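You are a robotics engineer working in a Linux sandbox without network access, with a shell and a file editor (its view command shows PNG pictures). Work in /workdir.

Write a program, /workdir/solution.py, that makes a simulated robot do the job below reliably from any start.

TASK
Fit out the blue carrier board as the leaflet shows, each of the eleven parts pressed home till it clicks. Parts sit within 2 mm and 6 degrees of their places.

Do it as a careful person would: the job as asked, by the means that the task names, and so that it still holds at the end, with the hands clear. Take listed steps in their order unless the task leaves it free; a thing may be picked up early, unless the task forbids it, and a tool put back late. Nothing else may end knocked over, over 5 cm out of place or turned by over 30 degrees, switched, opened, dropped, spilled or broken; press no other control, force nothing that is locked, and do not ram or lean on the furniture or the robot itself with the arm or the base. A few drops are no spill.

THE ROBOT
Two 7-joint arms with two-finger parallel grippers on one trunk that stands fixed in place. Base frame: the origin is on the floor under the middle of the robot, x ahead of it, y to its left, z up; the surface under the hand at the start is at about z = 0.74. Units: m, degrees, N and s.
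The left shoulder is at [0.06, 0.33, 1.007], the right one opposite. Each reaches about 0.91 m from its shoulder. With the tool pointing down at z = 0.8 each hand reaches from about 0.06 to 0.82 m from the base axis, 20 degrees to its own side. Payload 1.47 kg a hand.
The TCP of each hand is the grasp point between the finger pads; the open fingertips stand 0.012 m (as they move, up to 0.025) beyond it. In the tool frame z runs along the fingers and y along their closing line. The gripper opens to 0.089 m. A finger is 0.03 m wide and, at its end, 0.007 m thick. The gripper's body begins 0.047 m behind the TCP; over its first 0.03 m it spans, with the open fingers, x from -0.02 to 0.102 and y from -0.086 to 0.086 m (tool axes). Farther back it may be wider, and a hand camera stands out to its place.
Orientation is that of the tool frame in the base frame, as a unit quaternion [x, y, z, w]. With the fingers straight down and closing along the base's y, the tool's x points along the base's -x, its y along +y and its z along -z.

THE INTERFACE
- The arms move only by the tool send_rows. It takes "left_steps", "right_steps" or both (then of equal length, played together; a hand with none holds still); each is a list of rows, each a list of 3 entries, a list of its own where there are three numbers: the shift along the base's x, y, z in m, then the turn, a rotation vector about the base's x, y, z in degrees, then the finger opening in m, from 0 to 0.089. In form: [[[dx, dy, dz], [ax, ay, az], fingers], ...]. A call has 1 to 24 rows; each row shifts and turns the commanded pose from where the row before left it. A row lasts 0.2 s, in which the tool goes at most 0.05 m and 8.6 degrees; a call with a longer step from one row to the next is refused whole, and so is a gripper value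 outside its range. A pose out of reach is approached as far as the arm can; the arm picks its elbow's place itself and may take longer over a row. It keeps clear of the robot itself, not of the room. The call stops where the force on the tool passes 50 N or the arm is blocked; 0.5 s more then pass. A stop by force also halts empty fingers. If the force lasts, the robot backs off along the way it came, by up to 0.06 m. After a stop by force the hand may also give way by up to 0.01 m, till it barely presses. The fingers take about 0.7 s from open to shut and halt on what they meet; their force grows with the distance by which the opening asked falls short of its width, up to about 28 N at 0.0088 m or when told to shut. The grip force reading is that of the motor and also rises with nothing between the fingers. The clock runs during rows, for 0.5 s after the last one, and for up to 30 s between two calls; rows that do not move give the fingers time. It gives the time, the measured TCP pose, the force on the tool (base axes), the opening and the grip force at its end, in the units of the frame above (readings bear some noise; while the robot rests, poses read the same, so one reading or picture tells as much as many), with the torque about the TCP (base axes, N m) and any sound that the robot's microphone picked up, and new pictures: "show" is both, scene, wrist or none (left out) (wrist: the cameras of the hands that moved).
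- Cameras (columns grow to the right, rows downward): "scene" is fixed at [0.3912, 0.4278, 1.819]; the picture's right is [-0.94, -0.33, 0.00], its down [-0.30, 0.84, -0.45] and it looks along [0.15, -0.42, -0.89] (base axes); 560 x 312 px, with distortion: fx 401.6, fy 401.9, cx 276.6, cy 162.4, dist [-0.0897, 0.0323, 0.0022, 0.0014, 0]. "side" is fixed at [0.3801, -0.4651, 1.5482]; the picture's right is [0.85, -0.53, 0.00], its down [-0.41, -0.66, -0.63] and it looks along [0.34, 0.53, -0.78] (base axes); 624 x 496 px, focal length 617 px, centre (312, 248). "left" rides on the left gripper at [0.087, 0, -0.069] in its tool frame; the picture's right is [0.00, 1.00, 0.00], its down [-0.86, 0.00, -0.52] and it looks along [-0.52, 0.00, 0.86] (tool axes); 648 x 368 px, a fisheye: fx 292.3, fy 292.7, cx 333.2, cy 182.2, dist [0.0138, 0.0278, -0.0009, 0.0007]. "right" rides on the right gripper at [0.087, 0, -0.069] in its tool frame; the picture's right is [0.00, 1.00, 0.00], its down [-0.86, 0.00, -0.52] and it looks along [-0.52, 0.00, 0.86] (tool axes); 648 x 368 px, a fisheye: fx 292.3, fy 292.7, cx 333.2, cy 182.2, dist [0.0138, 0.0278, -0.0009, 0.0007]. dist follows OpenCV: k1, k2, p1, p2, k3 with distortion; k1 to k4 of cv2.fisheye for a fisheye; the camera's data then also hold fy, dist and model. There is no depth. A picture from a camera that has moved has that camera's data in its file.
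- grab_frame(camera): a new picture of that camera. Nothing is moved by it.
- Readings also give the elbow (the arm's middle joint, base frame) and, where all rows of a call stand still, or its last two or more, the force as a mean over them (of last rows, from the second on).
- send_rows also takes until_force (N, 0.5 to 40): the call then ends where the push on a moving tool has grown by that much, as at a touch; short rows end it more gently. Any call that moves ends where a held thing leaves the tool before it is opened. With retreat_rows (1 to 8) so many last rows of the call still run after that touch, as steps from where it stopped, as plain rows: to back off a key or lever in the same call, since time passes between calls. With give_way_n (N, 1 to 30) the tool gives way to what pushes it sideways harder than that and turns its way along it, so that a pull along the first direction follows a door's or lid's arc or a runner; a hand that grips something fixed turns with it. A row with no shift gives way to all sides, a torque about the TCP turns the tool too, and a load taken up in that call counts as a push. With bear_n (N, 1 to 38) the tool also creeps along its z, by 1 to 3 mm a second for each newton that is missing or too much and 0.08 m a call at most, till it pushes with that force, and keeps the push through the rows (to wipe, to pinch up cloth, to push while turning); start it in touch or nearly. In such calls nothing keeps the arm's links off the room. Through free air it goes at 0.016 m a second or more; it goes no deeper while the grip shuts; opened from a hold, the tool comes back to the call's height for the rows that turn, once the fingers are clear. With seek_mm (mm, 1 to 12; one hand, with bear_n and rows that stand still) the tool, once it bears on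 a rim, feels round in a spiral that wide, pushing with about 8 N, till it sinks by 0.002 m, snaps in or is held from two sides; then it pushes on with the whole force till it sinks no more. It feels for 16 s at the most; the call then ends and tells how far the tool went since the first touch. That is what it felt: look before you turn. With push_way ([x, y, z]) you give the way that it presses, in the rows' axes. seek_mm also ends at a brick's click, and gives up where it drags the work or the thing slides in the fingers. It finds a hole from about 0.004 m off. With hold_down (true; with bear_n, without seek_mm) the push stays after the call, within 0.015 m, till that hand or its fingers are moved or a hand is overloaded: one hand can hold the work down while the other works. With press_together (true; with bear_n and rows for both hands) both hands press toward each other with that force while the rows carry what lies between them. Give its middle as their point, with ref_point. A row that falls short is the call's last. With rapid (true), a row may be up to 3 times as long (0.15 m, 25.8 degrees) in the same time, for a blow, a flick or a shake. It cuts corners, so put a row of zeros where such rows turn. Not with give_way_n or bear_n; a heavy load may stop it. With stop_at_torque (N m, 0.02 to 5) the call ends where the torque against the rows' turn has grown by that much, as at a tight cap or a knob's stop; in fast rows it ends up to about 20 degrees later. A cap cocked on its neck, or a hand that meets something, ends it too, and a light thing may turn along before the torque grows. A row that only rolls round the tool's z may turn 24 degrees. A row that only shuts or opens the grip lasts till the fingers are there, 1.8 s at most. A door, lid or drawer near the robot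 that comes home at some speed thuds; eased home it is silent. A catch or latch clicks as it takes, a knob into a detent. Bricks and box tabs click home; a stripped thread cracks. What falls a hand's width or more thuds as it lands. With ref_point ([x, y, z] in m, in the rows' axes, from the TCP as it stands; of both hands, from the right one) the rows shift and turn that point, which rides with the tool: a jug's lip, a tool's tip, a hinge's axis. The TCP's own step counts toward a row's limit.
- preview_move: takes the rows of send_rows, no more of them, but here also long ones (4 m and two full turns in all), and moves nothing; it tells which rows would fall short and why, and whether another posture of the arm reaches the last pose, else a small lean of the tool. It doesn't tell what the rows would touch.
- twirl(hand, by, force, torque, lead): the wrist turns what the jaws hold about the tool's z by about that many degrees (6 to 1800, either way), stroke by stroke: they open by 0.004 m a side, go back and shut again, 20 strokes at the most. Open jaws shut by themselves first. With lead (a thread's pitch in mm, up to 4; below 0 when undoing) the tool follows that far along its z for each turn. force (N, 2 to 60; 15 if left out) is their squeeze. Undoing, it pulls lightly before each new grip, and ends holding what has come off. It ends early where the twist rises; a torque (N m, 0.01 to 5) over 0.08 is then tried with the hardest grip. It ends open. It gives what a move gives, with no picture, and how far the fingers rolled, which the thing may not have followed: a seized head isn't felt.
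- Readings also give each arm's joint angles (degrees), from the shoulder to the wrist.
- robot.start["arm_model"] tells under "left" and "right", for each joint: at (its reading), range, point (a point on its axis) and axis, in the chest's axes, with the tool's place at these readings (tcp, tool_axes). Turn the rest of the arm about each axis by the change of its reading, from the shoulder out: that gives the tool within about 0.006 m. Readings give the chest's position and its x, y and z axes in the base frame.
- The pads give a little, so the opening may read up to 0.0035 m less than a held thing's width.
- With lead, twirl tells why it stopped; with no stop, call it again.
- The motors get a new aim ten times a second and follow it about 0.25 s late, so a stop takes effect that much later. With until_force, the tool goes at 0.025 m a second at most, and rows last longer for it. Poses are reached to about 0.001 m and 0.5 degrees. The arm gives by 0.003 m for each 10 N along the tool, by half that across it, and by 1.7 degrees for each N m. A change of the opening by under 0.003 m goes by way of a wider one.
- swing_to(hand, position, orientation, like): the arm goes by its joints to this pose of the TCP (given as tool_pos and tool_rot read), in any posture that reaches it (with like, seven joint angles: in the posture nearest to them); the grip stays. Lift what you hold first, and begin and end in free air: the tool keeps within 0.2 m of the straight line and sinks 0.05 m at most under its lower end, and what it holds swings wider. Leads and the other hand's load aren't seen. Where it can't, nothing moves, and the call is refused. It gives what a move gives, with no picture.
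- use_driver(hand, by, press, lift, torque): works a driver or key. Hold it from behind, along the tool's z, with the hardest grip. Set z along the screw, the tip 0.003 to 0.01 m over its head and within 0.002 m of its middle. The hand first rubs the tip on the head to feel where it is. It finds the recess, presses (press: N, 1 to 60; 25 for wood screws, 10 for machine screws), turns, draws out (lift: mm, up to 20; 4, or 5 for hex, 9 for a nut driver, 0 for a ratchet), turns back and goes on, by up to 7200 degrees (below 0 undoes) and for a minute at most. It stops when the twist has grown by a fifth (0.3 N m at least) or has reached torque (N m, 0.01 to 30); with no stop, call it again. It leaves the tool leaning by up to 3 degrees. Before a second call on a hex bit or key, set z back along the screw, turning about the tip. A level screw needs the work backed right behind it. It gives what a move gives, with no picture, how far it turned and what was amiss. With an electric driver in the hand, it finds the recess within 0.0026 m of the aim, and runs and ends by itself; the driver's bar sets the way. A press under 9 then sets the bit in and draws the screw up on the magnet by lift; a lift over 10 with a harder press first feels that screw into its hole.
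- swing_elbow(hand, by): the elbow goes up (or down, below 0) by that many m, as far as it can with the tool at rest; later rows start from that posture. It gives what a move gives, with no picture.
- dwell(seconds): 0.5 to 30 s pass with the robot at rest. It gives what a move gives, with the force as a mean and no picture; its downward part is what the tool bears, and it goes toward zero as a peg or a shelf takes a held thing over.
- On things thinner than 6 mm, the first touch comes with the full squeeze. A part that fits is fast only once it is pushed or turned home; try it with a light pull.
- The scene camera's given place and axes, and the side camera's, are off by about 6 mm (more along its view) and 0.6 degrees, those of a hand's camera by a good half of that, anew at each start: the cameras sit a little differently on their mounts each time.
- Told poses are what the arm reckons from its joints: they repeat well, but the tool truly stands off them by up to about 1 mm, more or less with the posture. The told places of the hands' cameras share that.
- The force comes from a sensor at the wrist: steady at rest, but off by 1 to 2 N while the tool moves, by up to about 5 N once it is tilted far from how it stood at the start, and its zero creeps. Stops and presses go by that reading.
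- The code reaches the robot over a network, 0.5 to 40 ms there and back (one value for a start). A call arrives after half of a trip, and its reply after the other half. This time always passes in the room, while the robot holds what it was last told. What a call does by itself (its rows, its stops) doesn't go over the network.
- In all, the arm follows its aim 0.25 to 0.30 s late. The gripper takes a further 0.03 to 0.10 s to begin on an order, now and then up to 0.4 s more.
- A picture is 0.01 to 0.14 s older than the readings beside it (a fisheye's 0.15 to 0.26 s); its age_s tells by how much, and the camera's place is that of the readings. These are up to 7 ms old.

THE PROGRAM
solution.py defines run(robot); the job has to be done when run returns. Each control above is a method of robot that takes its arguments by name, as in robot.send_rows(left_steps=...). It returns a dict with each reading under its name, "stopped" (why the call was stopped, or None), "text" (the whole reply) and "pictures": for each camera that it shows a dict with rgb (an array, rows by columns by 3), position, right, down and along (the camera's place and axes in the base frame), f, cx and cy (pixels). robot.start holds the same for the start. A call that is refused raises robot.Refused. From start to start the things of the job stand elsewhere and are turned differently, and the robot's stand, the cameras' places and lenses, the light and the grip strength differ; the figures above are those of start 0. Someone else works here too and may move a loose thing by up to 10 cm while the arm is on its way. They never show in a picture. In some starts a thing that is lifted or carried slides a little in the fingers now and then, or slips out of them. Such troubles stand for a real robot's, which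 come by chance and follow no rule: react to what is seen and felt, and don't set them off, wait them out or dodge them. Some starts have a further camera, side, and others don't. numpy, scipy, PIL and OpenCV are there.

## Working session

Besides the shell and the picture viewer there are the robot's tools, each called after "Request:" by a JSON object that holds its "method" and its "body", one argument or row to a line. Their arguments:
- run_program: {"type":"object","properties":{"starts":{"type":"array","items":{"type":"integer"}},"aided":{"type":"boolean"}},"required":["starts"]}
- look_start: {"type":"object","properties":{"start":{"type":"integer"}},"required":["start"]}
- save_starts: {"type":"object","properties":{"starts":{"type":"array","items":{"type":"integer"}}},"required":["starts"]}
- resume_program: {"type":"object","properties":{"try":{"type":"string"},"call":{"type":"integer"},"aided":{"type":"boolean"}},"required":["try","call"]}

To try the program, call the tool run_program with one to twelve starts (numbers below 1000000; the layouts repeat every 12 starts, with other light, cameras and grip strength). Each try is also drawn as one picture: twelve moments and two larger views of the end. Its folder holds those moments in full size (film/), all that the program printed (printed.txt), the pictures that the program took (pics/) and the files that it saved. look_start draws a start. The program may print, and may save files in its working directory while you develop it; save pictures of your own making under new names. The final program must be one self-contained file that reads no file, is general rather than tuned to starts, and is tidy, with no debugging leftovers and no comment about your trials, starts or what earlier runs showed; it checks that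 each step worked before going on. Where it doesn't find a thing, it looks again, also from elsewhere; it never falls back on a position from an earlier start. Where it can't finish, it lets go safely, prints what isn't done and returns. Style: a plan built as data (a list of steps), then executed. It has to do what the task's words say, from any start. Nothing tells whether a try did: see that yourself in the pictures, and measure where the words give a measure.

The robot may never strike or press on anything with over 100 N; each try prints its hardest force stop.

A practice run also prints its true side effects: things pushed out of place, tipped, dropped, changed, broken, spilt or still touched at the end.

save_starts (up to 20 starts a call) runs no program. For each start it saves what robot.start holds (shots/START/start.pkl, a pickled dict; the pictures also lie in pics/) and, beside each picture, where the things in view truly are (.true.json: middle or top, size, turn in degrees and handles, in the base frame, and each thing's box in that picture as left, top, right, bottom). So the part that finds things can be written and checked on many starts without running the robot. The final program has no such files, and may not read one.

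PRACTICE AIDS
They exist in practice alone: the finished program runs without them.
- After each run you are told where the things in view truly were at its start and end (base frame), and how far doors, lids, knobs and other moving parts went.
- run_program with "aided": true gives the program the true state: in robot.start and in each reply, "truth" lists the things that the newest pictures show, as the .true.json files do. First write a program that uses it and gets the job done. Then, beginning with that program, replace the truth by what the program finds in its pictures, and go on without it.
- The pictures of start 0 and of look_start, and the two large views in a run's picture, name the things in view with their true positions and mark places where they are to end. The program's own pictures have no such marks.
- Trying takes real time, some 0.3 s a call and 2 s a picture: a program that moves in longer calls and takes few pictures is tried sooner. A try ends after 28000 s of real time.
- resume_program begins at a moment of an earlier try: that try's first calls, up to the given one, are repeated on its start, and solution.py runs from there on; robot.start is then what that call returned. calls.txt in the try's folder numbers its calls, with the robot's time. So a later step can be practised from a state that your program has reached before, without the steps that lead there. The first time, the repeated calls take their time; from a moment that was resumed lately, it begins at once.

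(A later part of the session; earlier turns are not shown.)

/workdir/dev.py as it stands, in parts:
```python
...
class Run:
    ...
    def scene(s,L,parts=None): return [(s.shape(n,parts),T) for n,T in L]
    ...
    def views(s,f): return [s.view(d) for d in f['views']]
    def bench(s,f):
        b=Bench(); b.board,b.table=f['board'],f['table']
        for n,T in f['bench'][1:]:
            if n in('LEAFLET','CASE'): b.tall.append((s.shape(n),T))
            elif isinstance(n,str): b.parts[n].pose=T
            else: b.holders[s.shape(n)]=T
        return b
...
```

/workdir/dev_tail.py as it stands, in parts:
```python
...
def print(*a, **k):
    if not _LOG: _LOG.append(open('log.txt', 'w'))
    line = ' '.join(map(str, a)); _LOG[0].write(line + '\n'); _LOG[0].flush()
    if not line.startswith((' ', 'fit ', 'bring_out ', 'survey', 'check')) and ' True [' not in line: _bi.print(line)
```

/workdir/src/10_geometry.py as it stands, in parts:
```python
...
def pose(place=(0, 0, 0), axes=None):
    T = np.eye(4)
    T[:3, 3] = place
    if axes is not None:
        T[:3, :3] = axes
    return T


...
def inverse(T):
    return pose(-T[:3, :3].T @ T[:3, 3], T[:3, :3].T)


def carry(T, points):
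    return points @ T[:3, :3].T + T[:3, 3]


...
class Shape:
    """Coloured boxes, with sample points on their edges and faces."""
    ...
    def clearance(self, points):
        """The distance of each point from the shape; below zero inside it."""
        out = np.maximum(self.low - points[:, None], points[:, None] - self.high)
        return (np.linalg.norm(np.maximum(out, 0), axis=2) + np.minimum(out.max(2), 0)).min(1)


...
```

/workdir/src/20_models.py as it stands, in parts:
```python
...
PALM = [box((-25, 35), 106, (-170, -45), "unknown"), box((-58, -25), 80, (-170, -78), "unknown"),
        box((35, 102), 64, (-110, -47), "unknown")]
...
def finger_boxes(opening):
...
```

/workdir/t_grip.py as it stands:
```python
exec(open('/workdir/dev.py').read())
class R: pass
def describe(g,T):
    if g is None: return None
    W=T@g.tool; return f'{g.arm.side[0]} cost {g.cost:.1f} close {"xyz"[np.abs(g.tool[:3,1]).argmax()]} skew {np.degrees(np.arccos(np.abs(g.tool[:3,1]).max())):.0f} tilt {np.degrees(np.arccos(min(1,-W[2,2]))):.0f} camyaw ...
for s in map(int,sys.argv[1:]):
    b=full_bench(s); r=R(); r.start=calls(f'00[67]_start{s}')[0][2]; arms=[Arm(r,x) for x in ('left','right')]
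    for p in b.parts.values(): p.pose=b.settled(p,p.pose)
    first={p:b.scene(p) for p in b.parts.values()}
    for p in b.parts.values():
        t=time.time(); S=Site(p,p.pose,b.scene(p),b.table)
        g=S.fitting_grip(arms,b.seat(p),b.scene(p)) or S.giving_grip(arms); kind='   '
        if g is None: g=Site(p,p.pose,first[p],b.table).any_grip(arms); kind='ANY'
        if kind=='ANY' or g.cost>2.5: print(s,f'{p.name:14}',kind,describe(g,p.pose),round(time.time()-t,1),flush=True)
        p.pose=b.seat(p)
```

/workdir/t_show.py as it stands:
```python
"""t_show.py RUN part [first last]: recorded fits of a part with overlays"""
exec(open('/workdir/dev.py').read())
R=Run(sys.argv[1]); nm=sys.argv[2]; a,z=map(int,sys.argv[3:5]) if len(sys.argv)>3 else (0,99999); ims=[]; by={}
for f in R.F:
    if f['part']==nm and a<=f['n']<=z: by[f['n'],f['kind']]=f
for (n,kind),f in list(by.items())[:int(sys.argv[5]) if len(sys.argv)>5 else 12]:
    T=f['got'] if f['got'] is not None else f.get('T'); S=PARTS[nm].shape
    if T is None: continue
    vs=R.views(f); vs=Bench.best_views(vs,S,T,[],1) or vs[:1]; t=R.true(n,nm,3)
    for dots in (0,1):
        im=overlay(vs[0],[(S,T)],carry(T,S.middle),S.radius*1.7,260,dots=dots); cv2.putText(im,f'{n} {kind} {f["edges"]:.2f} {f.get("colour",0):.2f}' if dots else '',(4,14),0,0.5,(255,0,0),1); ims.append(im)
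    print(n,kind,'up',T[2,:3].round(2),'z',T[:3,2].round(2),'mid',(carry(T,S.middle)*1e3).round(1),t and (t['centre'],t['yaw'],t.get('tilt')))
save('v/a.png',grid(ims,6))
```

View /workdir/v/a.png

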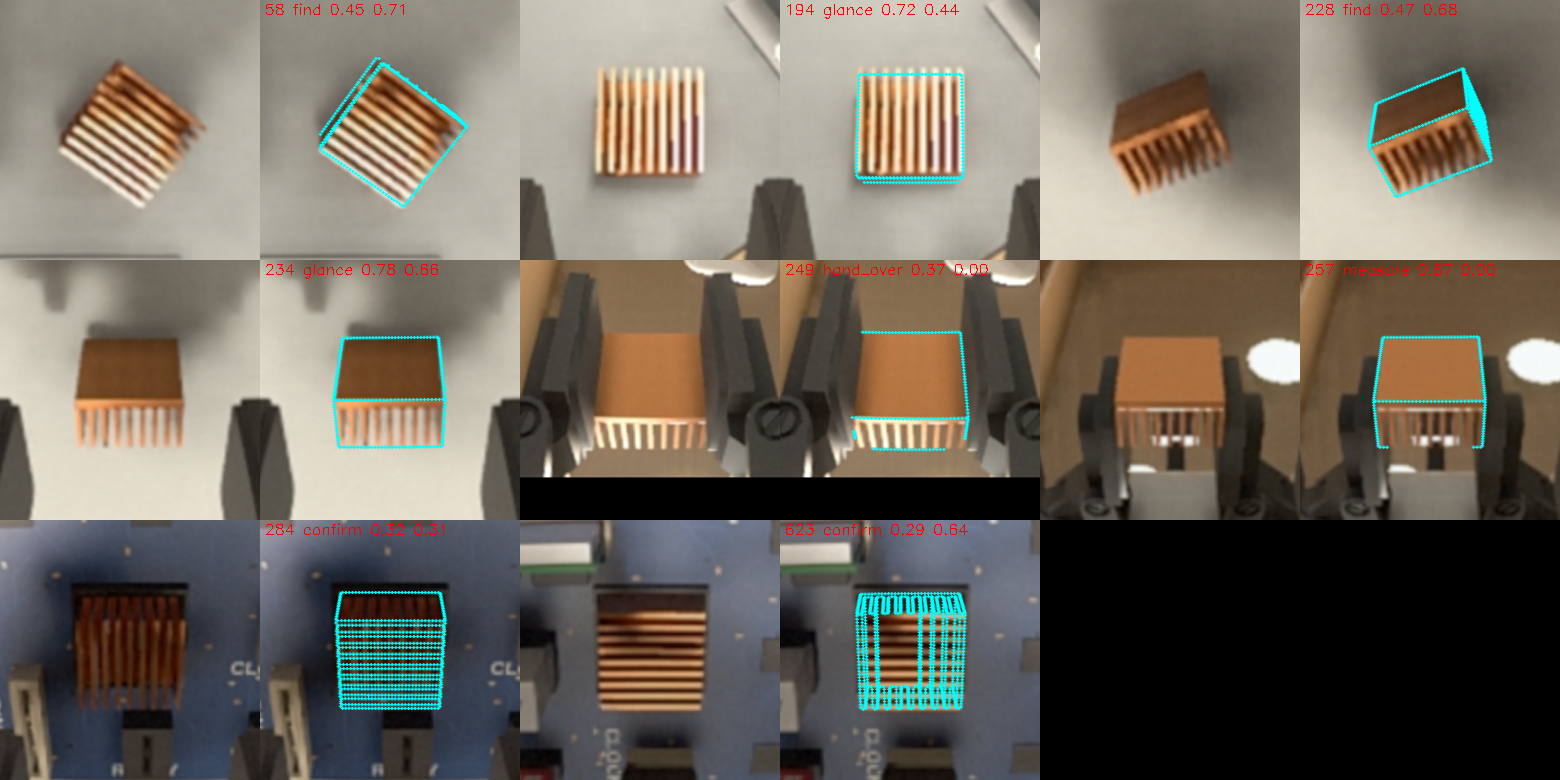

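```bash
cd /workdir && grep -h '^cooler:' runs/01[6-9]*/printed.txt runs/020*/log.txt | cut -c1-70; sed -n '/^bring_out power/,/^bring_out blue/p;/^fit power/,/^fit blue/p' runs/020_start101/log.txt | grep -v '^     \['; python3 t_show.py 020_start101 "power module" 0 9999 15
```

```text
cooler: 0.48 [0.4548 0.0996 0.7397]
cooler: 0.54 [ 0.4325 -0.0566  0.7391]
cooler: 0.40 [ 0.3626 -0.1279  0.7391]
cooler: 0.48 True [0.4548 0.0996 0.7396]
cooler: 0.46 True [ 0.7427 -0.0496  0.7394]
cooler: 0.50 True [ 0.4282 -0.092   0.7391]
cooler: 0.50 True [ 0.743  -0.0508  0.7391]
cooler: 0.32 True [ 0.3923 -0.0161  0.7395]
cooler: 0.47 True [ 0.4288 -0.1907  0.7393]
cooler: 0.35 True [ 0.3926 -0.0156  0.7394]
cooler: 0.52 True [ 0.7465 -0.0241  0.7387]
cooler: 0.42 True [ 0.4388 -0.1171  0.7397]
cooler: 0.45 True [0.3747 0.0499 0.7396]
cooler: 0.54 True [ 0.4331 -0.0569  0.7392]
cooler: 0.54 True [ 0.4279 -0.1908  0.7394]
cooler: 0.42 True [0.3835 0.0489 0.7395]
cooler: 0.28 True [ 0.4928 -0.1868  0.7578]
cooler: 0.28 True [0.3792 0.0738 0.7548]
cooler: 0.52 True [ 0.4611 -0.2262  0.7395]
cooler: 0.42 True [ 0.4279 -0.093   0.7389]
cooler: 0.30 True [0.4546 0.0988 0.7576]
cooler: 0.42 True [0.4545 0.0987 0.7396]
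cooler: 0.46 True [ 0.7428 -0.0496  0.7397]
bring_out power module
  [call 63 t 73 real 403]
  seen from above: 0.61 0.72 0.61 0.72 [-0.5  0.3 -0.   0.7  0.5  0.1]
  left grip put_down 0.5 play 7 [  1.1 -10.5  18.7  -0.   -0.3  -0.2]
the fingers did not get down to the power module
power module: 0.18 False [0.5853 0.0116 0.7451]
red module: 0.50 True [0.717  0.0539 0.7532]
yellow module: 0.40 True [0.6218 0.0955 0.7532]
green module: 0.43 True [0.717  0.0959 0.7532]
orange module: 0.45 True [0.6218 0.0535 0.7532]
clock: 0.26 True [ 0.6686 -0.2322  0.7532]
radio: 0.34 True [ 0.671  -0.2741  0.7532]
power module: 0.24 False [0.7609 0.0783 0.7451]
power module: 0.23 False [0.6445 0.0015 0.7594]
red module: 0.54 True [0.717  0.054  0.7532]
yellow module: 0.36 True [0.622  0.0958 0.7532]
green module: 0.42 True [0.7169 0.096  0.7532]
orange module: 0.47 True [0.622  0.0538 0.7532]
clock: 0.26 True [ 0.6693 -0.2323  0.7532]
radio: 0.47 True [ 0.6715 -0.274   0.7532]
power module: 0.28 True [0.5854 0.0117 0.7452]
  seen from above: 0.59 0.54 0.59 0.54 [-0.4  0.4 -0.   0.7  0.9  0. ]
  left grip put_down 0.7 play 4 [-0.4  0.2  0.5 -0.1 -0.1 -0.1]
  width 42.0 42.0 [-1.3 -0.6  2. ]
power module: 0.27 False [0.418  0.0244 0.7442]
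red module: 0.47 True [0.7171 0.0539 0.7532]
yellow module: 0.41 True [0.6221 0.0954 0.7532]
green module: 0.40 True [0.7171 0.0959 0.7532]
orange module: 0.45 True [0.6221 0.0536 0.7532]
clock: 0.25 True [ 0.6689 -0.2323  0.7532]
radio: 0.34 True [ 0.6712 -0.2742  0.7532]
power module: 0.37 True [0.4178 0.0242 0.7442]
bring_out blue fuse
fit power module
  [call 621 t 956 real 1444]
  seen from above: 0.49 0.67 0.49 0.67 [ 0.3  1.1  0.   0.1 -0.  -0.1]
  left grip hand_over 0.5 play 7 [ 1.  -0.7 -0.4  0.1 -0.   0.1]
  width 42.0 42.0 [0.1 0.4 3.2]
  in the giving hand: 0.45 0.37 [ 0.1  0.3  0.1 -3.2  0.1  0.1]
  right grip press_home 0.4 play 7 [ 1.1 -0.4  0.2 -0.1  0.2  0. ]
  width 11.5 12.3 [-0.5  0.3  0.3]
  face on: 0.52 0.40 [-0.4  0.  -2.5  0.  -0.5  0.2]
  aim: board 0.63 [-0.   0.2  0.2 -0.1 -0.  -0. ]
  power module seated: 0.53 0.44 [-0.  -0.   0.6 -0.1  0.8 -0. ]
fit blue fuse
63 find up [-0.03 -0.88  0.47] z [0.01 0.88 0.47] mid [585.5  21.4 750.9] ([0.585, 0.022, 0.752], -90.0, 62)
69 glance up [-0.04 -0.88  0.48] z [0.01 0.88 0.48] mid [585.   21.6 751.1] ([0.585, 0.022, 0.752], -90.0, 62)
95 find up [-0.03 -0.89  0.46] z [0.01 0.89 0.46] mid [585.4  21.4 751.1] ([0.585, 0.022, 0.752], -90.0, 62)
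143 find up [ 0.04  1.   -0.06] z [ 1.    0.   -0.06] mid [772.3  78.3 743.6] ([0.585, 0.022, 0.752], -90.0, 62)
159 find up [0.   1.   0.03] z [0.   1.   0.03] mid [644.5  13.  759.1] ([0.585, 0.022, 0.752], -90.0, 62)
210 find up [-0.01 -0.88  0.47] z [-0.    0.88  0.47] mid [585.4  21.5 751.3] ([0.585, 0.022, 0.752], -90.0, 62)
216 glance up [-0.02 -0.88  0.48] z [0.01 0.88 0.48] mid [585.   21.9 751.4] ([0.585, 0.022, 0.752], -90.0, 62)
247 find up [-0.02 -1.   -0.02] z [ 0.    1.   -0.02] mid [418.   35.9 745.8] ([0.418, 0.036, 0.746], -91.0, 90)
295 find up [-0.01 -1.   -0.01] z [ 0.01  1.   -0.01] mid [417.8  35.7 745.3] ([0.418, 0.036, 0.746], -91.0, 90)
627 glance up [ 0. -1.  0.] z [0.01 1.   0.  ] mid [418.1  36.8 745. ] ([0.418, 0.036, 0.746], -91.0, 90)
642 hand_over up [0.   0.06 1.  ] z [0.   0.06 1.  ] mid [400.9   6.8 900.5] ([0.401, 0.007, 0.899], 90.0, 0)
650 measure up [-0.01  0.06  1.  ] z [-0.01  0.06  1.  ] mid [400.4   6.6 898. ] ([0.4, 0.006, 0.898], 90.0, 1)
678 confirm up [-0.01 -0.    1.  ] z [0.01 0.   1.  ] mid [503.3 -30.1 780.7] ([0.503, -0.03, 0.782], -90.0, 0)
809 confirm up [-0.    0.01  1.  ] z [ 0.   -0.01  1.  ] mid [503.1 -30.2 779.4] ([0.503, -0.03, 0.782], -90.0, 0)
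```

View /workdir/v/a.png

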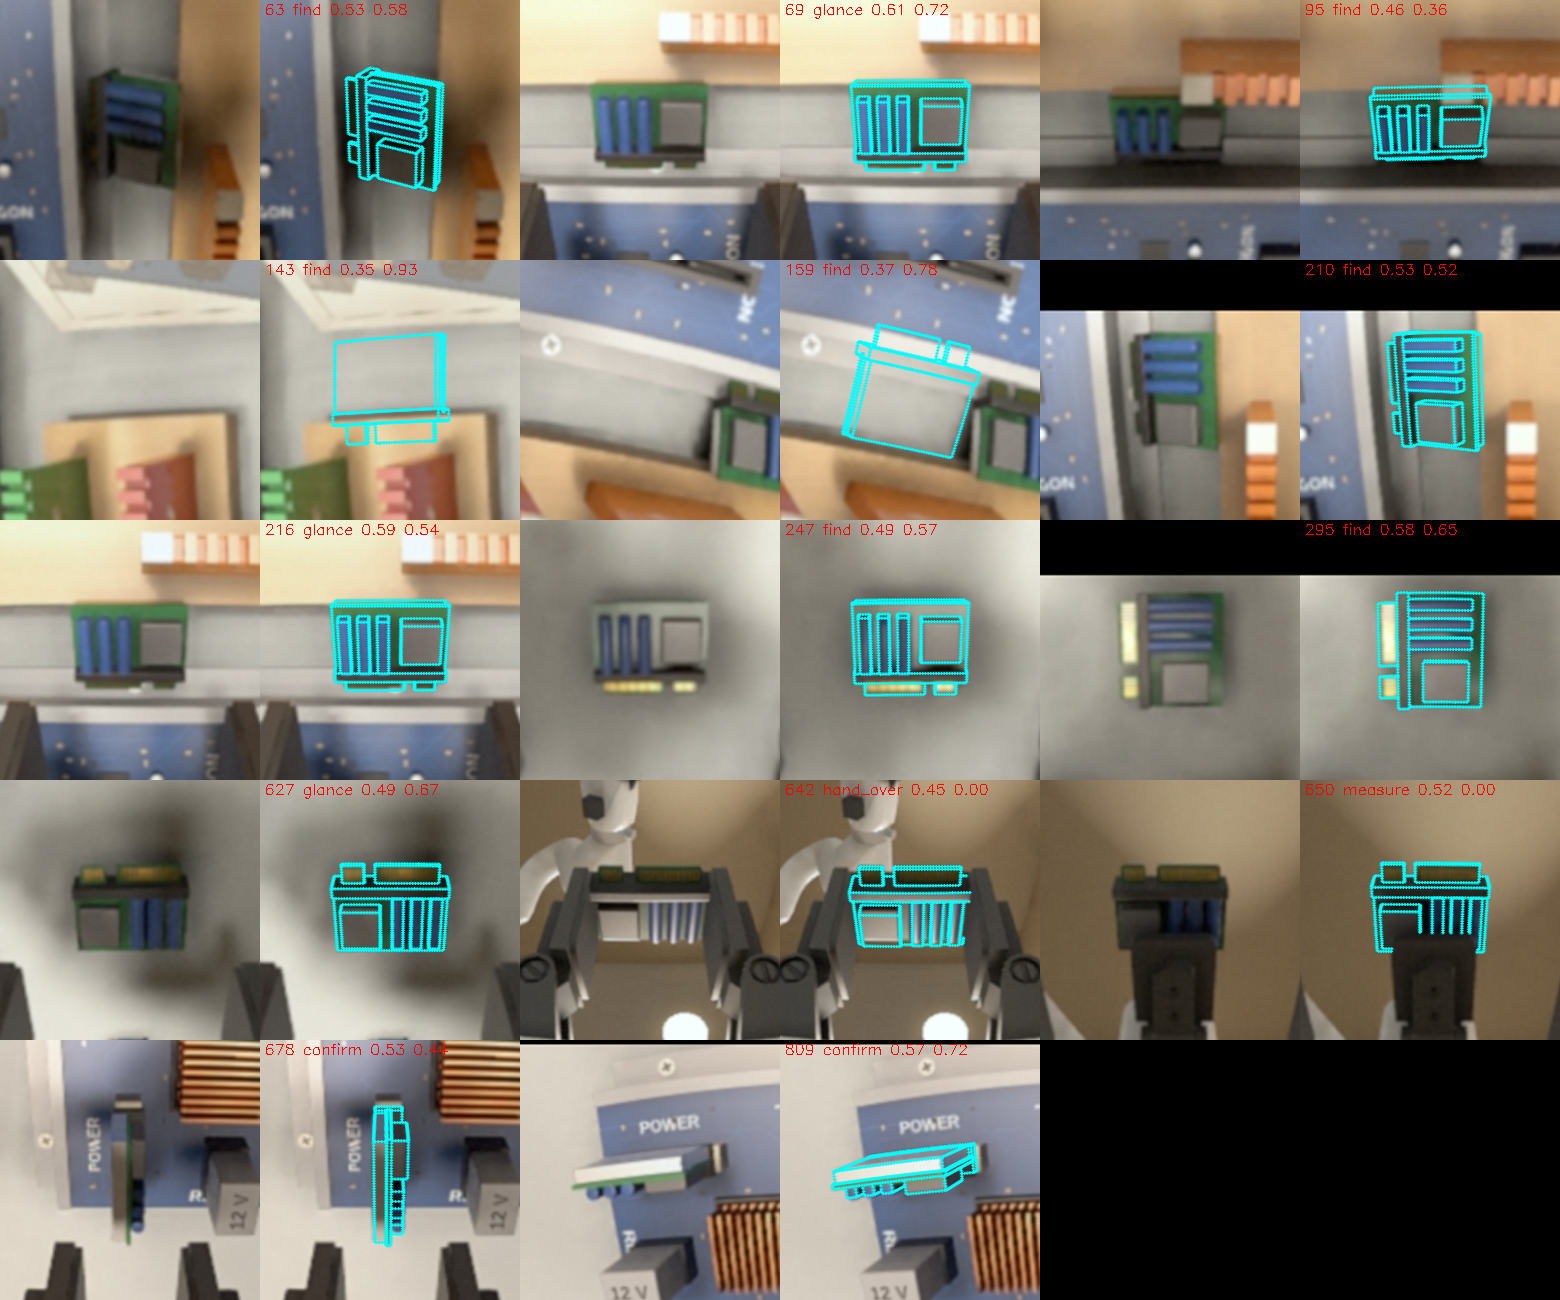

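```bash
cd /workdir && cat t_calls.py; python3 t_calls.py 020_start101 68 76; cat t_gripshow.py; echo; sed -n '/^fit relay/,/^fit power/p' runs/020_start108/log.txt | cut -c1-120; sed -n '/^bring_out relay/,/^bring_out power/p' runs/020_start108/log.txt
```

```text
exec(open('/workdir/dev.py').read())
R=Run(sys.argv[1]); a,b=int(sys.argv[2]),int(sys.argv[3])
for i in range(a,min(b,len(R.C))):
    c=R.C[i]; s='left' if 'left_steps' in c[1] or c[1].get('hand')=='left' or c[1].get('camera')=='left' else 'right' if c[0]!='dwell' else s if i>a else 'left'
    kw={k:(np.round(np.sum([r[0] for r in v],0)*1000).tolist(),np.round(np.sum([r[1] for r in v],0)).tolist(),len(v),round(v[-1][2],3)) if k.endswith('steps') else np.round(v,2).tolist() if isinstance(v,list) else v for k,v in c[1].items() if k not in('orientation',)}
    r=c[2]; print(i,c[0][:5],*kw.values(),*([s,r[s+'_tool_pos'],r[s+'_wrist_force'],np.round(r[s+'_joint angles']).astype(int).tolist(),r[s+'_grip_width'],(r['stopped'] or '')[:60]] if 'left_tool_pos' in r else []))
68 dwell 0.5 left [0.5876, -0.0109, 0.8193] [-1.5, -1.1, -0.4] [45, 61, -10, 49, -11, 90, 130] 0.056 
69 grab_ left
70 send_ ([-0.0, 6.0, -13.0], [1.0, 0.0, 0.0], 1, 0.056) left [0.5871, -0.0053, 0.8053] [-1.6, -1.1, -0.5] [45, 62, -10, 49, -12, 89, 130] 0.056 
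71 send_ ([-1.0, 19.0, -35.0], [-0.0, -0.0, 0.0], 11, 0.056) 3.5 left [0.5868, 0.004, 0.7893] [-1.4, -1.0, 0.1] [45, 60, -10, 56, -12, 84, 131] 0.056 stopped in row 7 (left hand): the force on the tool changed 
72 send_ ([0.0, -9.0, 16.0], [0.0, 0.0, 0.0], 2, 0.056) left [0.5859, -0.0047, 0.8059] [-1.4, -1.2, -0.7] [45, 62, -10, 50, -12, 89, 130] 0.056 
73 dwell 1.0 left [0.5859, -0.0046, 0.8058] [-1.5, -1.2, -0.5] [45, 62, -10, 50, -12, 89, 130] 0.056 
74 send_ ([0.0, -19.0, 35.0], [0.0, 0.0, -0.0], 4, 0.056) left [0.5869, -0.0247, 0.8407] [-1.8, -0.8, -1.0] [44, 72, -11, 26, -11, 103, 128] 0.056 
75 dwell 1.0 left [0.5867, -0.0244, 0.841] [-1.6, -1.2, -0.5] [44, 72, -11, 26, -11, 103, 128] 0.056 
"""t_gripshow.py RUN:part:n ...: look from above at recorded glance n, with the planned fingers drawn"""
exec(open('/workdir/dev.py').read())
exec(open('/workdir/t_grip.py').read().split('for s in')[0].split('class R: pass')[1])
ims=[]
for a in sys.argv[1:]:
    run,nm,n=a.split(':'); R=Run(run); r=type('R',(),{})(); r.start=R.C[0][2]; arms=[Arm(r,x) for x in ('left','right')]
    f=[f for f in R.F if f['part']==nm and f['kind']=='glance' and f['n']>=int(n)][0]; b=R.bench(f); p=b.parts[nm]; T=b.settled(p,f['got']); v=R.views(f)[0]
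    b.clutter=list(pickle.load(open(R.dir+'/states.pkl','rb')).values())[0][1]['extra']['clutter']
    S=Site(p,T,b.scene(p),b); g=S.route(arms) or S.any_grip(arms); print(a,f['n'],g.purpose,S.slack,describe(g,T))
    F=Shape(finger_boxes(g.width)[:3]+finger_boxes(g.width)[5:8],1.5)
    ims+=[overlay(v,[],carry(T,p.shape.middle),0.045,390),overlay(v,[(p.shape,T),(F,T@g.tool)],carry(T,p.shape.middle),0.045,390,scene=[])]
save('v/a.png',grid(ims,4))

fit relay
  [call 341 t 449 real 802]
  seen from above: 0.60 0.86 0.60 0.86 [ 0.1 -0.6 -0.   0.6  0.3 -1.2]
  left grip put_down 0.9 play 4 [ 0.7 -0.2  0.9  0.1 -0.2  0. ]
  width 22.6 22.9 [-1.   0.3  2.2]
relay: 0.37 True [0.416  0.0742 0.7474]
  seen from above: 0.68 0.61 0.72 0.64 [  21.2   12.3   -1.2   89.5 -151.2    0.3]
  seen from above: 0.25 0.70 0.35 0.75 [ -21.6  -12.1    0.1   90.2 -155.2   -0.2]
  left grip hand_over 0.9 play 7 [ 0.3 -0.2 -0.4 -0.1  0.2 -0.1]
  width 22.6 23.1 [-0.7  0.   0.2]
  in the giving hand: 0.55 0.30 [ 0.3  2.2 -3.1  2.3  0.4 -0.4]
  right grip press_home 0.7 play 7 [ 0.1 -0.5  0.2 -0.1 -0.2 -0.1]
  width 15.6 15.6 [-0.2  0.9 -0.5]
  face on: 0.25 0.65 [-1.6  0.  -7.2  0.1  4.4  0.3]
  aim: board 0.66 [ 0.3  0.2  0.2 -0.1 -0.  -0. ]
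     [ 0.3 -0.3 -0.4] [-0.7 -0.7  0.1  0.   0.1  0. ] [] 15.6
     [ 0.2 -0.3  0.2] [-0.6 -1.5 -2.3  0.   0.1  0. ] [] 15.6
     [ 0.4 -0.3 -0.3] [-2.  -2.  -5.6  0.   0.1  0. ] [] 15.6
  face on: 0.23 0.64 [ 0.6  0.  -2.3 -0.  -0.3  0. ]
  aim: board 0.67 [ 0.4  0.1  0.2 -0.1 -0.  -0. ]
     [-0.1  0.2  0. ] [-0.1 -0.2 -0.4  0.1  0.2  0. ] [] 15.6
     [-0.1  0.3 -0.2] [-1.6 -0.4 -2.8  0.1  0.2  0. ] [] 15.6
     [-0.1  0.3 -0.1] [-1.7 -1.5 -5.5 -0.4  0.2  0. ] [] 15.6
  aim: board 0.66 [-0.  -0.1  0.3 -0.1 -0.  -0. ]
     [0.2 0.2 0.1] [ 0.2 -0.6 -0.4  0.   0.2  0. ] [] 15.6
     [0.1 0.2 0.1] [-1.  -1.  -2.7  0.   0.3  0. ] [] 15.6
     [0.3 0.3 0.2] [-1.7 -1.8 -6.   0.1  0.2  0. ] [] 15.6
  face on: 0.27 0.66 [-1.   0.  -1.5  0.   5.8 -0. ]
  aim: board 0.67 [ 0.4  0.1  0.2 -0.1 -0.  -0.1]
     [ 0.  -0.3  0.1] [-0.3  0.6  0.3  0.2 -0.1  0.2] [] 15.6
     [ 0.2 -0.1  0.2] [-0.6 -0.2 -3.1 -0.3  0.   0.2] [] 15.6
     [ 0.3 -0.1  0.3] [-2.1 -1.2 -5.9 -0.2  0.5  0.2] [] 15.6
  aim: board 0.67 [ 0.2  0.1  0.2 -0.  -0.  -0.1]
     [ 0.1 -0.1 -0.1] [-0.4 -0.4 -0.5  0.2  0.   0.2] [] 15.6
     [ 0.3  0.1 -0.1] [-0.2 -0.1 -3.6 -0.3  0.   0.2] [] 15.6
     [0.2 0.  0. ] [-1.7 -0.8 -5.9 -0.2  0.5  0.2] [] 15.6
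  face on: 0.20 0.63 [-0.3  0.   1.5 -0.   3.7  0. ]
  aim: board 0.66 [ 0.3  0.1  0.3 -0.1 -0.  -0. ]
     [ 0.  -0.1  0.4] [ 0.   0.5 -0.1  0.1 -0.   0.1] [] 15.6
     [ 0.  -0.1  0.6] [-0.4 -0.6 -2.7  0.2 -0.   0.1] [] 15.6
     [-0.1 -0.2  0.3] [-1.6 -1.4 -5.3 -0.3  0.5  0.2] [] 15.6
the relay does not go home
relay: 0.28 False [0.384  0.0785 0.7509]
relay: 0.36 True [0.3839 0.078  0.7509]
  seen from above: 0.70 0.84 0.70 0.84 [ 0.5  0.6 -0.  -0.1  0.6 -0.6]
  left grip hand_over 0.8 play 7 [-0.  -0.  -0.4  0.1 -0.1  0.3]
  width 15.6 15.6 [-0.5  0.7  0.8]
  in the giving hand: 0.61 0.61 [-0.1  0.7 -2.2 -1.8 -0.3 -0.1]
  right grip press_home 0.4 play 7 [ 0.2 -0.2  1.   0.1 -0.2 -0.1]
  width 15.6 15.6 [-1.4 -0.2  0.4]
  face on: 0.55 0.26 [ 0.1  0.2 -0.   0.6  0.2 -0.2]
  aim: board 0.64 [ 0.1  0.1  0.3 -0.1 -0.  -0. ]
     [-0.7 -2.1  2.7] [ 0.7 -0.1  6.5 -0.3 -0.2  0.1] [] 15.6
     [-0.1 -0.6  5.2] [ 0.2 -0.2  5.6 -0.1  0.1  0.1] [] 15.6
     [-1.1 -0.6  8.6] [-0.  -0.3  5.3  0.  -0.1  0.1] [] 15.6
     [-0.2 -0.1 10.8] [-0.1 -0.3  4.7  0.   0.1  0.1] [] 15.6
     [ 0.1 -0.3 12.5] [-0.5 -0.3  3.7  0.  -0.2  0.1] [] 15.6
     [-0.1  0.5 15. ] [-0.2 -0.3  2.8 -0.2  0.2  0.1] [] 15.6
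     [ 2.4  2.1 13.2] [-0.8 -0.2 -0.9 -0.1  0.1  0.1] ['heard: snap'] 15.6
  relay seated: 0.65 0.68 [-0.  -0.1  0.4 -0.   0.6 -0.3]
fit power module
bring_out relay
  [call 51 t 60 real 386]
bring_out power module
```

```bash
cd /workdir && sed -n '/^bring_out power/,/^bring_out blue/p;/^fit power/,/^fit blue/p' runs/020_start107/log.txt | grep -v '^     \[' | cut -c1-150;  python3 t_show.py 020_start108 "relay" 0 9999 24
```

```text
bring_out power module
  [call 63 t 73 real 362]
bring_out blue fuse
fit power module
  [call 383 t 493 real 824]
  seen from above: 0.70 0.74 0.70 0.74 [ 0.2  0.6  0.  -0.5  1.7  0.2]
  seen from above: 0.48 0.58 0.48 0.58 [-0.2  0.1  0.  -0.4 -1.5 -0.5]
  left grip put_down 1.6 play 7 [  1.3 -10.8  12.4   0.1   0.   -0.1]
the fingers did not get down to the power module
power module: 0.30 True [0.6689 0.1839 0.7444]
  seen from above: 0.47 0.40 0.47 0.40 [-0.7  0.2  0.   0.2 -1.  -0.7]
  left grip put_down 2.1 play 4 [ 0.4  0.2 -0.2 -0.1 -0.1  0.1]
  width 46.0 45.6 [-0.9  0.  -0.2]
the power module slipped in the fingers
power module: 0.29 True [0.3774 0.0606 0.7439]
  seen from above: 0.49 0.66 0.49 0.66 [ 0.5  0.9  0.  -1.1  0.1 -0.1]
  right grip hand_over 0.5 play 7 [ 0.5 -0.9  0.1 -0.3  0.1  0.1]
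  width 42.0 42.1 [-0.5  0.2  0.2]
  in the giving hand: 0.41 0.32 [-0.  -1.2 -1.6  2.6 -0.2  0. ]
  left grip press_home 0.4 play 7 [ 0.3 -0.3 -0.3 -0.1 -0.1  0. ]
  width 11.5 12.4 [-0.7 -0.3  0.2]
  face on: 0.45 0.38 [ 0.5 -0.  -0.5 -0.   1.3  0.4]
  aim: board 0.71 [-0.4  0.3  0.3 -0.1 -0.   0. ]
  power module seated: 0.54 0.26 [-0.   0.   0.2 -0.1  0.4  0. ]
fit blue fuse
51 find up [ 0.06  1.   -0.05] z [ 0.47  0.88 -0.05] mid [690.8 225.3 746.9] ([0.691, 0.225, 0.748], 64.0, 90)
349 glance up [0.01 1.   0.01] z [0.49 0.87 0.01] mid [691.1 224.6 747.5] ([0.691, 0.225, 0.748], 64.0, 90)
376 find up [-0.    1.   -0.06] z [ 0.86  0.51 -0.06] mid [424.1  79.  746.7] ([0.424, 0.079, 0.748], 35.0, 90)
381 glance up [ 0.    1.   -0.04] z [ 0.86  0.51 -0.04] mid [423.6  78.6 747. ] ([0.424, 0.079, 0.748], 35.0, 90)
386 glance up [ 0.01 -1.    0.01] z [-0.88 -0.48  0.01] mid [429.   82.2 747.5] ([0.424, 0.079, 0.748], 35.0, 90)
401 hand_over up [ 0.   -0.04  1.  ] z [ 0.   -0.04  1.  ] mid [400.    8.9 910.2] ([0.4, 0.009, 0.92], -90.0, 178)
409 measure up [ 0.08 -0.04  1.  ] z [ 0.08 -0.04  1.  ] mid [399.2   8.8 902.9] ([0.4, 0.008, 0.92], -90.0, 178)
443 measure up [ 0.01 -0.    1.  ] z [-0.01  0.    1.  ] mid [400.5  -0.1 912.2] ([0.401, 0.0, 0.931], 90.0, 176)
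496 measure up [-0.1   0.    0.99] z [ 0.1  -0.    0.99] mid [399.8   0.2 912.7] ([0.401, 0.0, 0.932], 90.0, 176)
548 measure up [-0.07 -0.    1.  ] z [0.07 0.   1.  ] mid [399.7  -1.4 915.1] ([0.399, -0.001, 0.933], 90.0, 178)
601 find up [ 1.   -0.   -0.02] z [ 1.    0.   -0.02] mid [393.5  78.6 750.3] ([0.393, 0.079, 0.751], 90.0, 90)
644 find up [ 1.    0.   -0.02] z [ 1.    0.01 -0.02] mid [393.4  78.1 750.7] ([0.393, 0.079, 0.751], 90.0, 90)
652 glance up [ 1.    0.   -0.01] z [ 1.    0.   -0.01] mid [393.9  78.6 750.8] ([0.393, 0.079, 0.751], 90.0, 90)
667 hand_over up [-0.03 -0.01  1.  ] z [-0.01  0.03  1.  ] mid [399.6  11.5 911.3] ([0.4, 0.012, 0.912], 0.0, 0)
675 measure up [-0.02 -0.01  1.  ] z [-0.01  0.02  1.  ] mid [399.7  11.8 910.9] ([0.4, 0.012, 0.911], 0.0, 0)
704 confirm up [-0.01 -0.    1.  ] z [0.01 0.   1.  ] mid [545.2  29.6 780. ] ([0.545, 0.03, 0.78], -90.0, 1)
880 confirm up [0.02 0.   1.  ] z [-0.02 -0.    1.  ] mid [545.   29.7 778.4] ([0.545, 0.03, 0.78], -90.0, 1)
```

View /workdir/v/a.png

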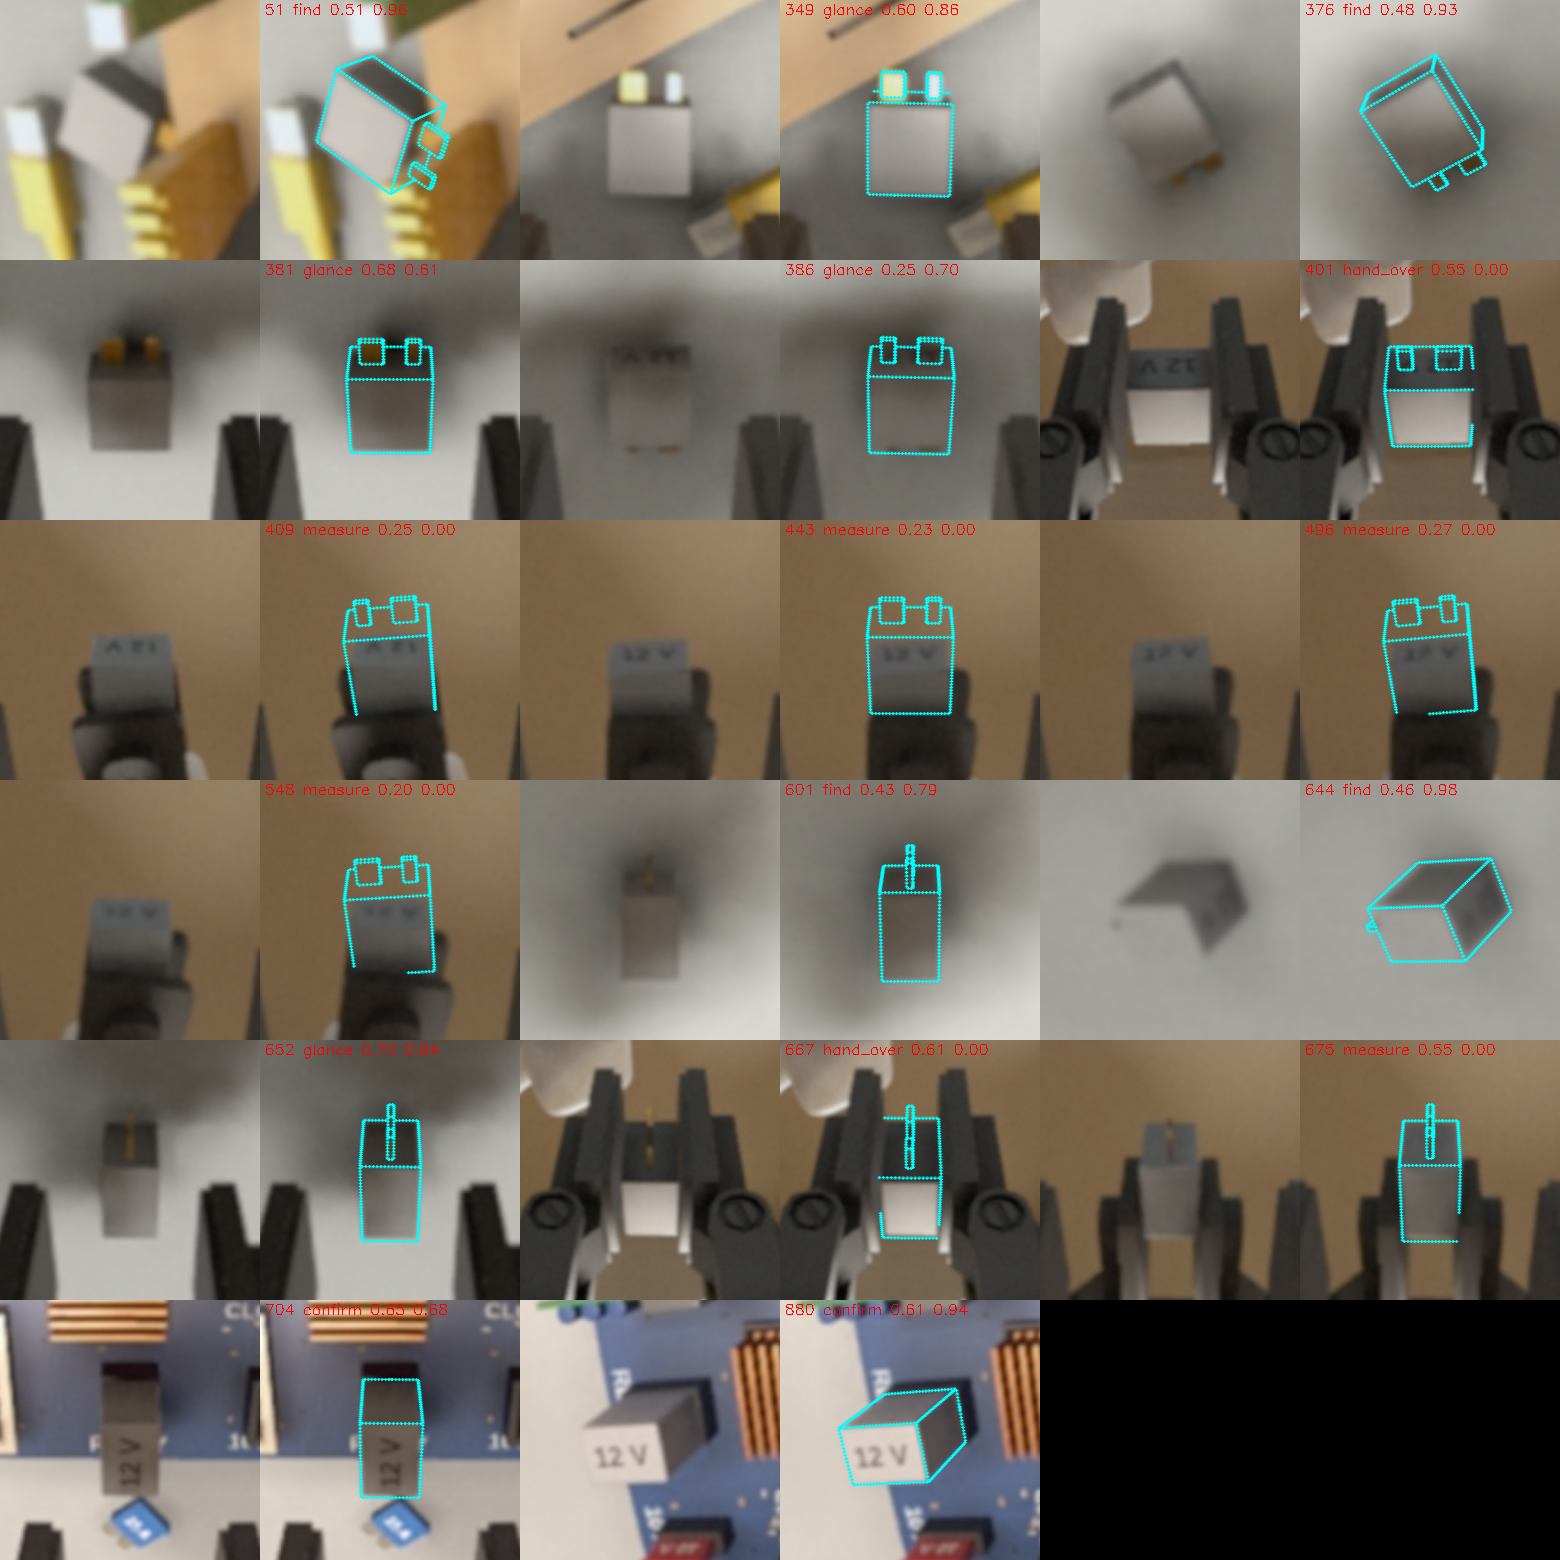

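```bash
cd /workdir && cat > t_stop.py <<'E'
exec(open('/workdir/dev.py').read())
for run,nm in (('020_start101','power module'),('020_start107','power module')):
    R=Run(run)
    for i,c in enumerate(R.C):
        if c[0]=='send_rows' and c[2]['stopped'] and c[1].get('until_force'):
            s='left' if 'left_steps' in c[1] else 'right'
            f=[f for f in R.F if f['n']<=i][-1]
            if f['kind']!='glance' or i-f['n']>4: continue
            print(run,i,s,c[2]['stopped'],c[2][s+'_wrist_force'],c[2][s+'_torque'],c[2]['t']-R.C[i-1][2]['t'])
            b=R.bench(f); v=R.views(f)[0]
            T=v.lens.frame@pose(c[2][s+'_tool_pos'],Rotation.from_quat(c[2][s+'_tool_rot']).as_matrix())
            bx=finger_boxes(c[2][s+'_grip_width'])+PALM
            for k,x in enumerate(bx):
                H=Shape([x],0)
                for n,(sh,at) in zip(f['bench'],b.scene()):
                    P=carry(inverse(T)@at,np.r_[sh.corners,sh.edges,sh.faces]); d=H.clearance(P)
                    if d.min()<0.007: print('   box',k,n[0],(d.min()*1000).round(1),(P[d.argmin()]*1000).round(0))
E
python3 t_stop.py; python3 t_gripshow.py "020_start101:power module:69" "020_start107:power module:392"
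```

```text
020_start101 71 left stopped in row 7 (left hand): the force on the tool changed by as much as was asked; the commanded pose now lies on the row's line, as far along as the tool got [-1.4, -1.0, 0.1] [0.2, -0.2, -0.1] 1.8999999999999915
   box 0 BOARD 5.5 [-17. -28.  27.]
   box 1 BOARD 5.1 [-17. -31.  27.]
   box 5 BOARD 3.7 [-16.  30.  25.]
   box 6 BOARD 3.1 [-16.  36.  25.]
020_start107 396 left stopped in row 7 (left hand): the force on the tool changed by as much as was asked; the commanded pose now lies on the row's line, as far along as the tool got [-1.5, -1.1, -0.6] [0.01, -0.16, -0.15] 2.0
   box 1 CASE 5.2 [-16. -43.  -3.]
   box 2 CASE 0.8 [ -9. -44.   7.]
020_start101:power module:69 69 hand_over 1.0 l cost 0.6 close x skew 0 tilt 29 camyaw 89 w 42/56 tcp [  0.  -22.5  15. ]
020_start107:power module:392 394 put_down 1.0 l cost 1.5 close x skew 12 tilt 36 camyaw -90 w 47/61 tcp [ -0.1 -25.   14.7]
```

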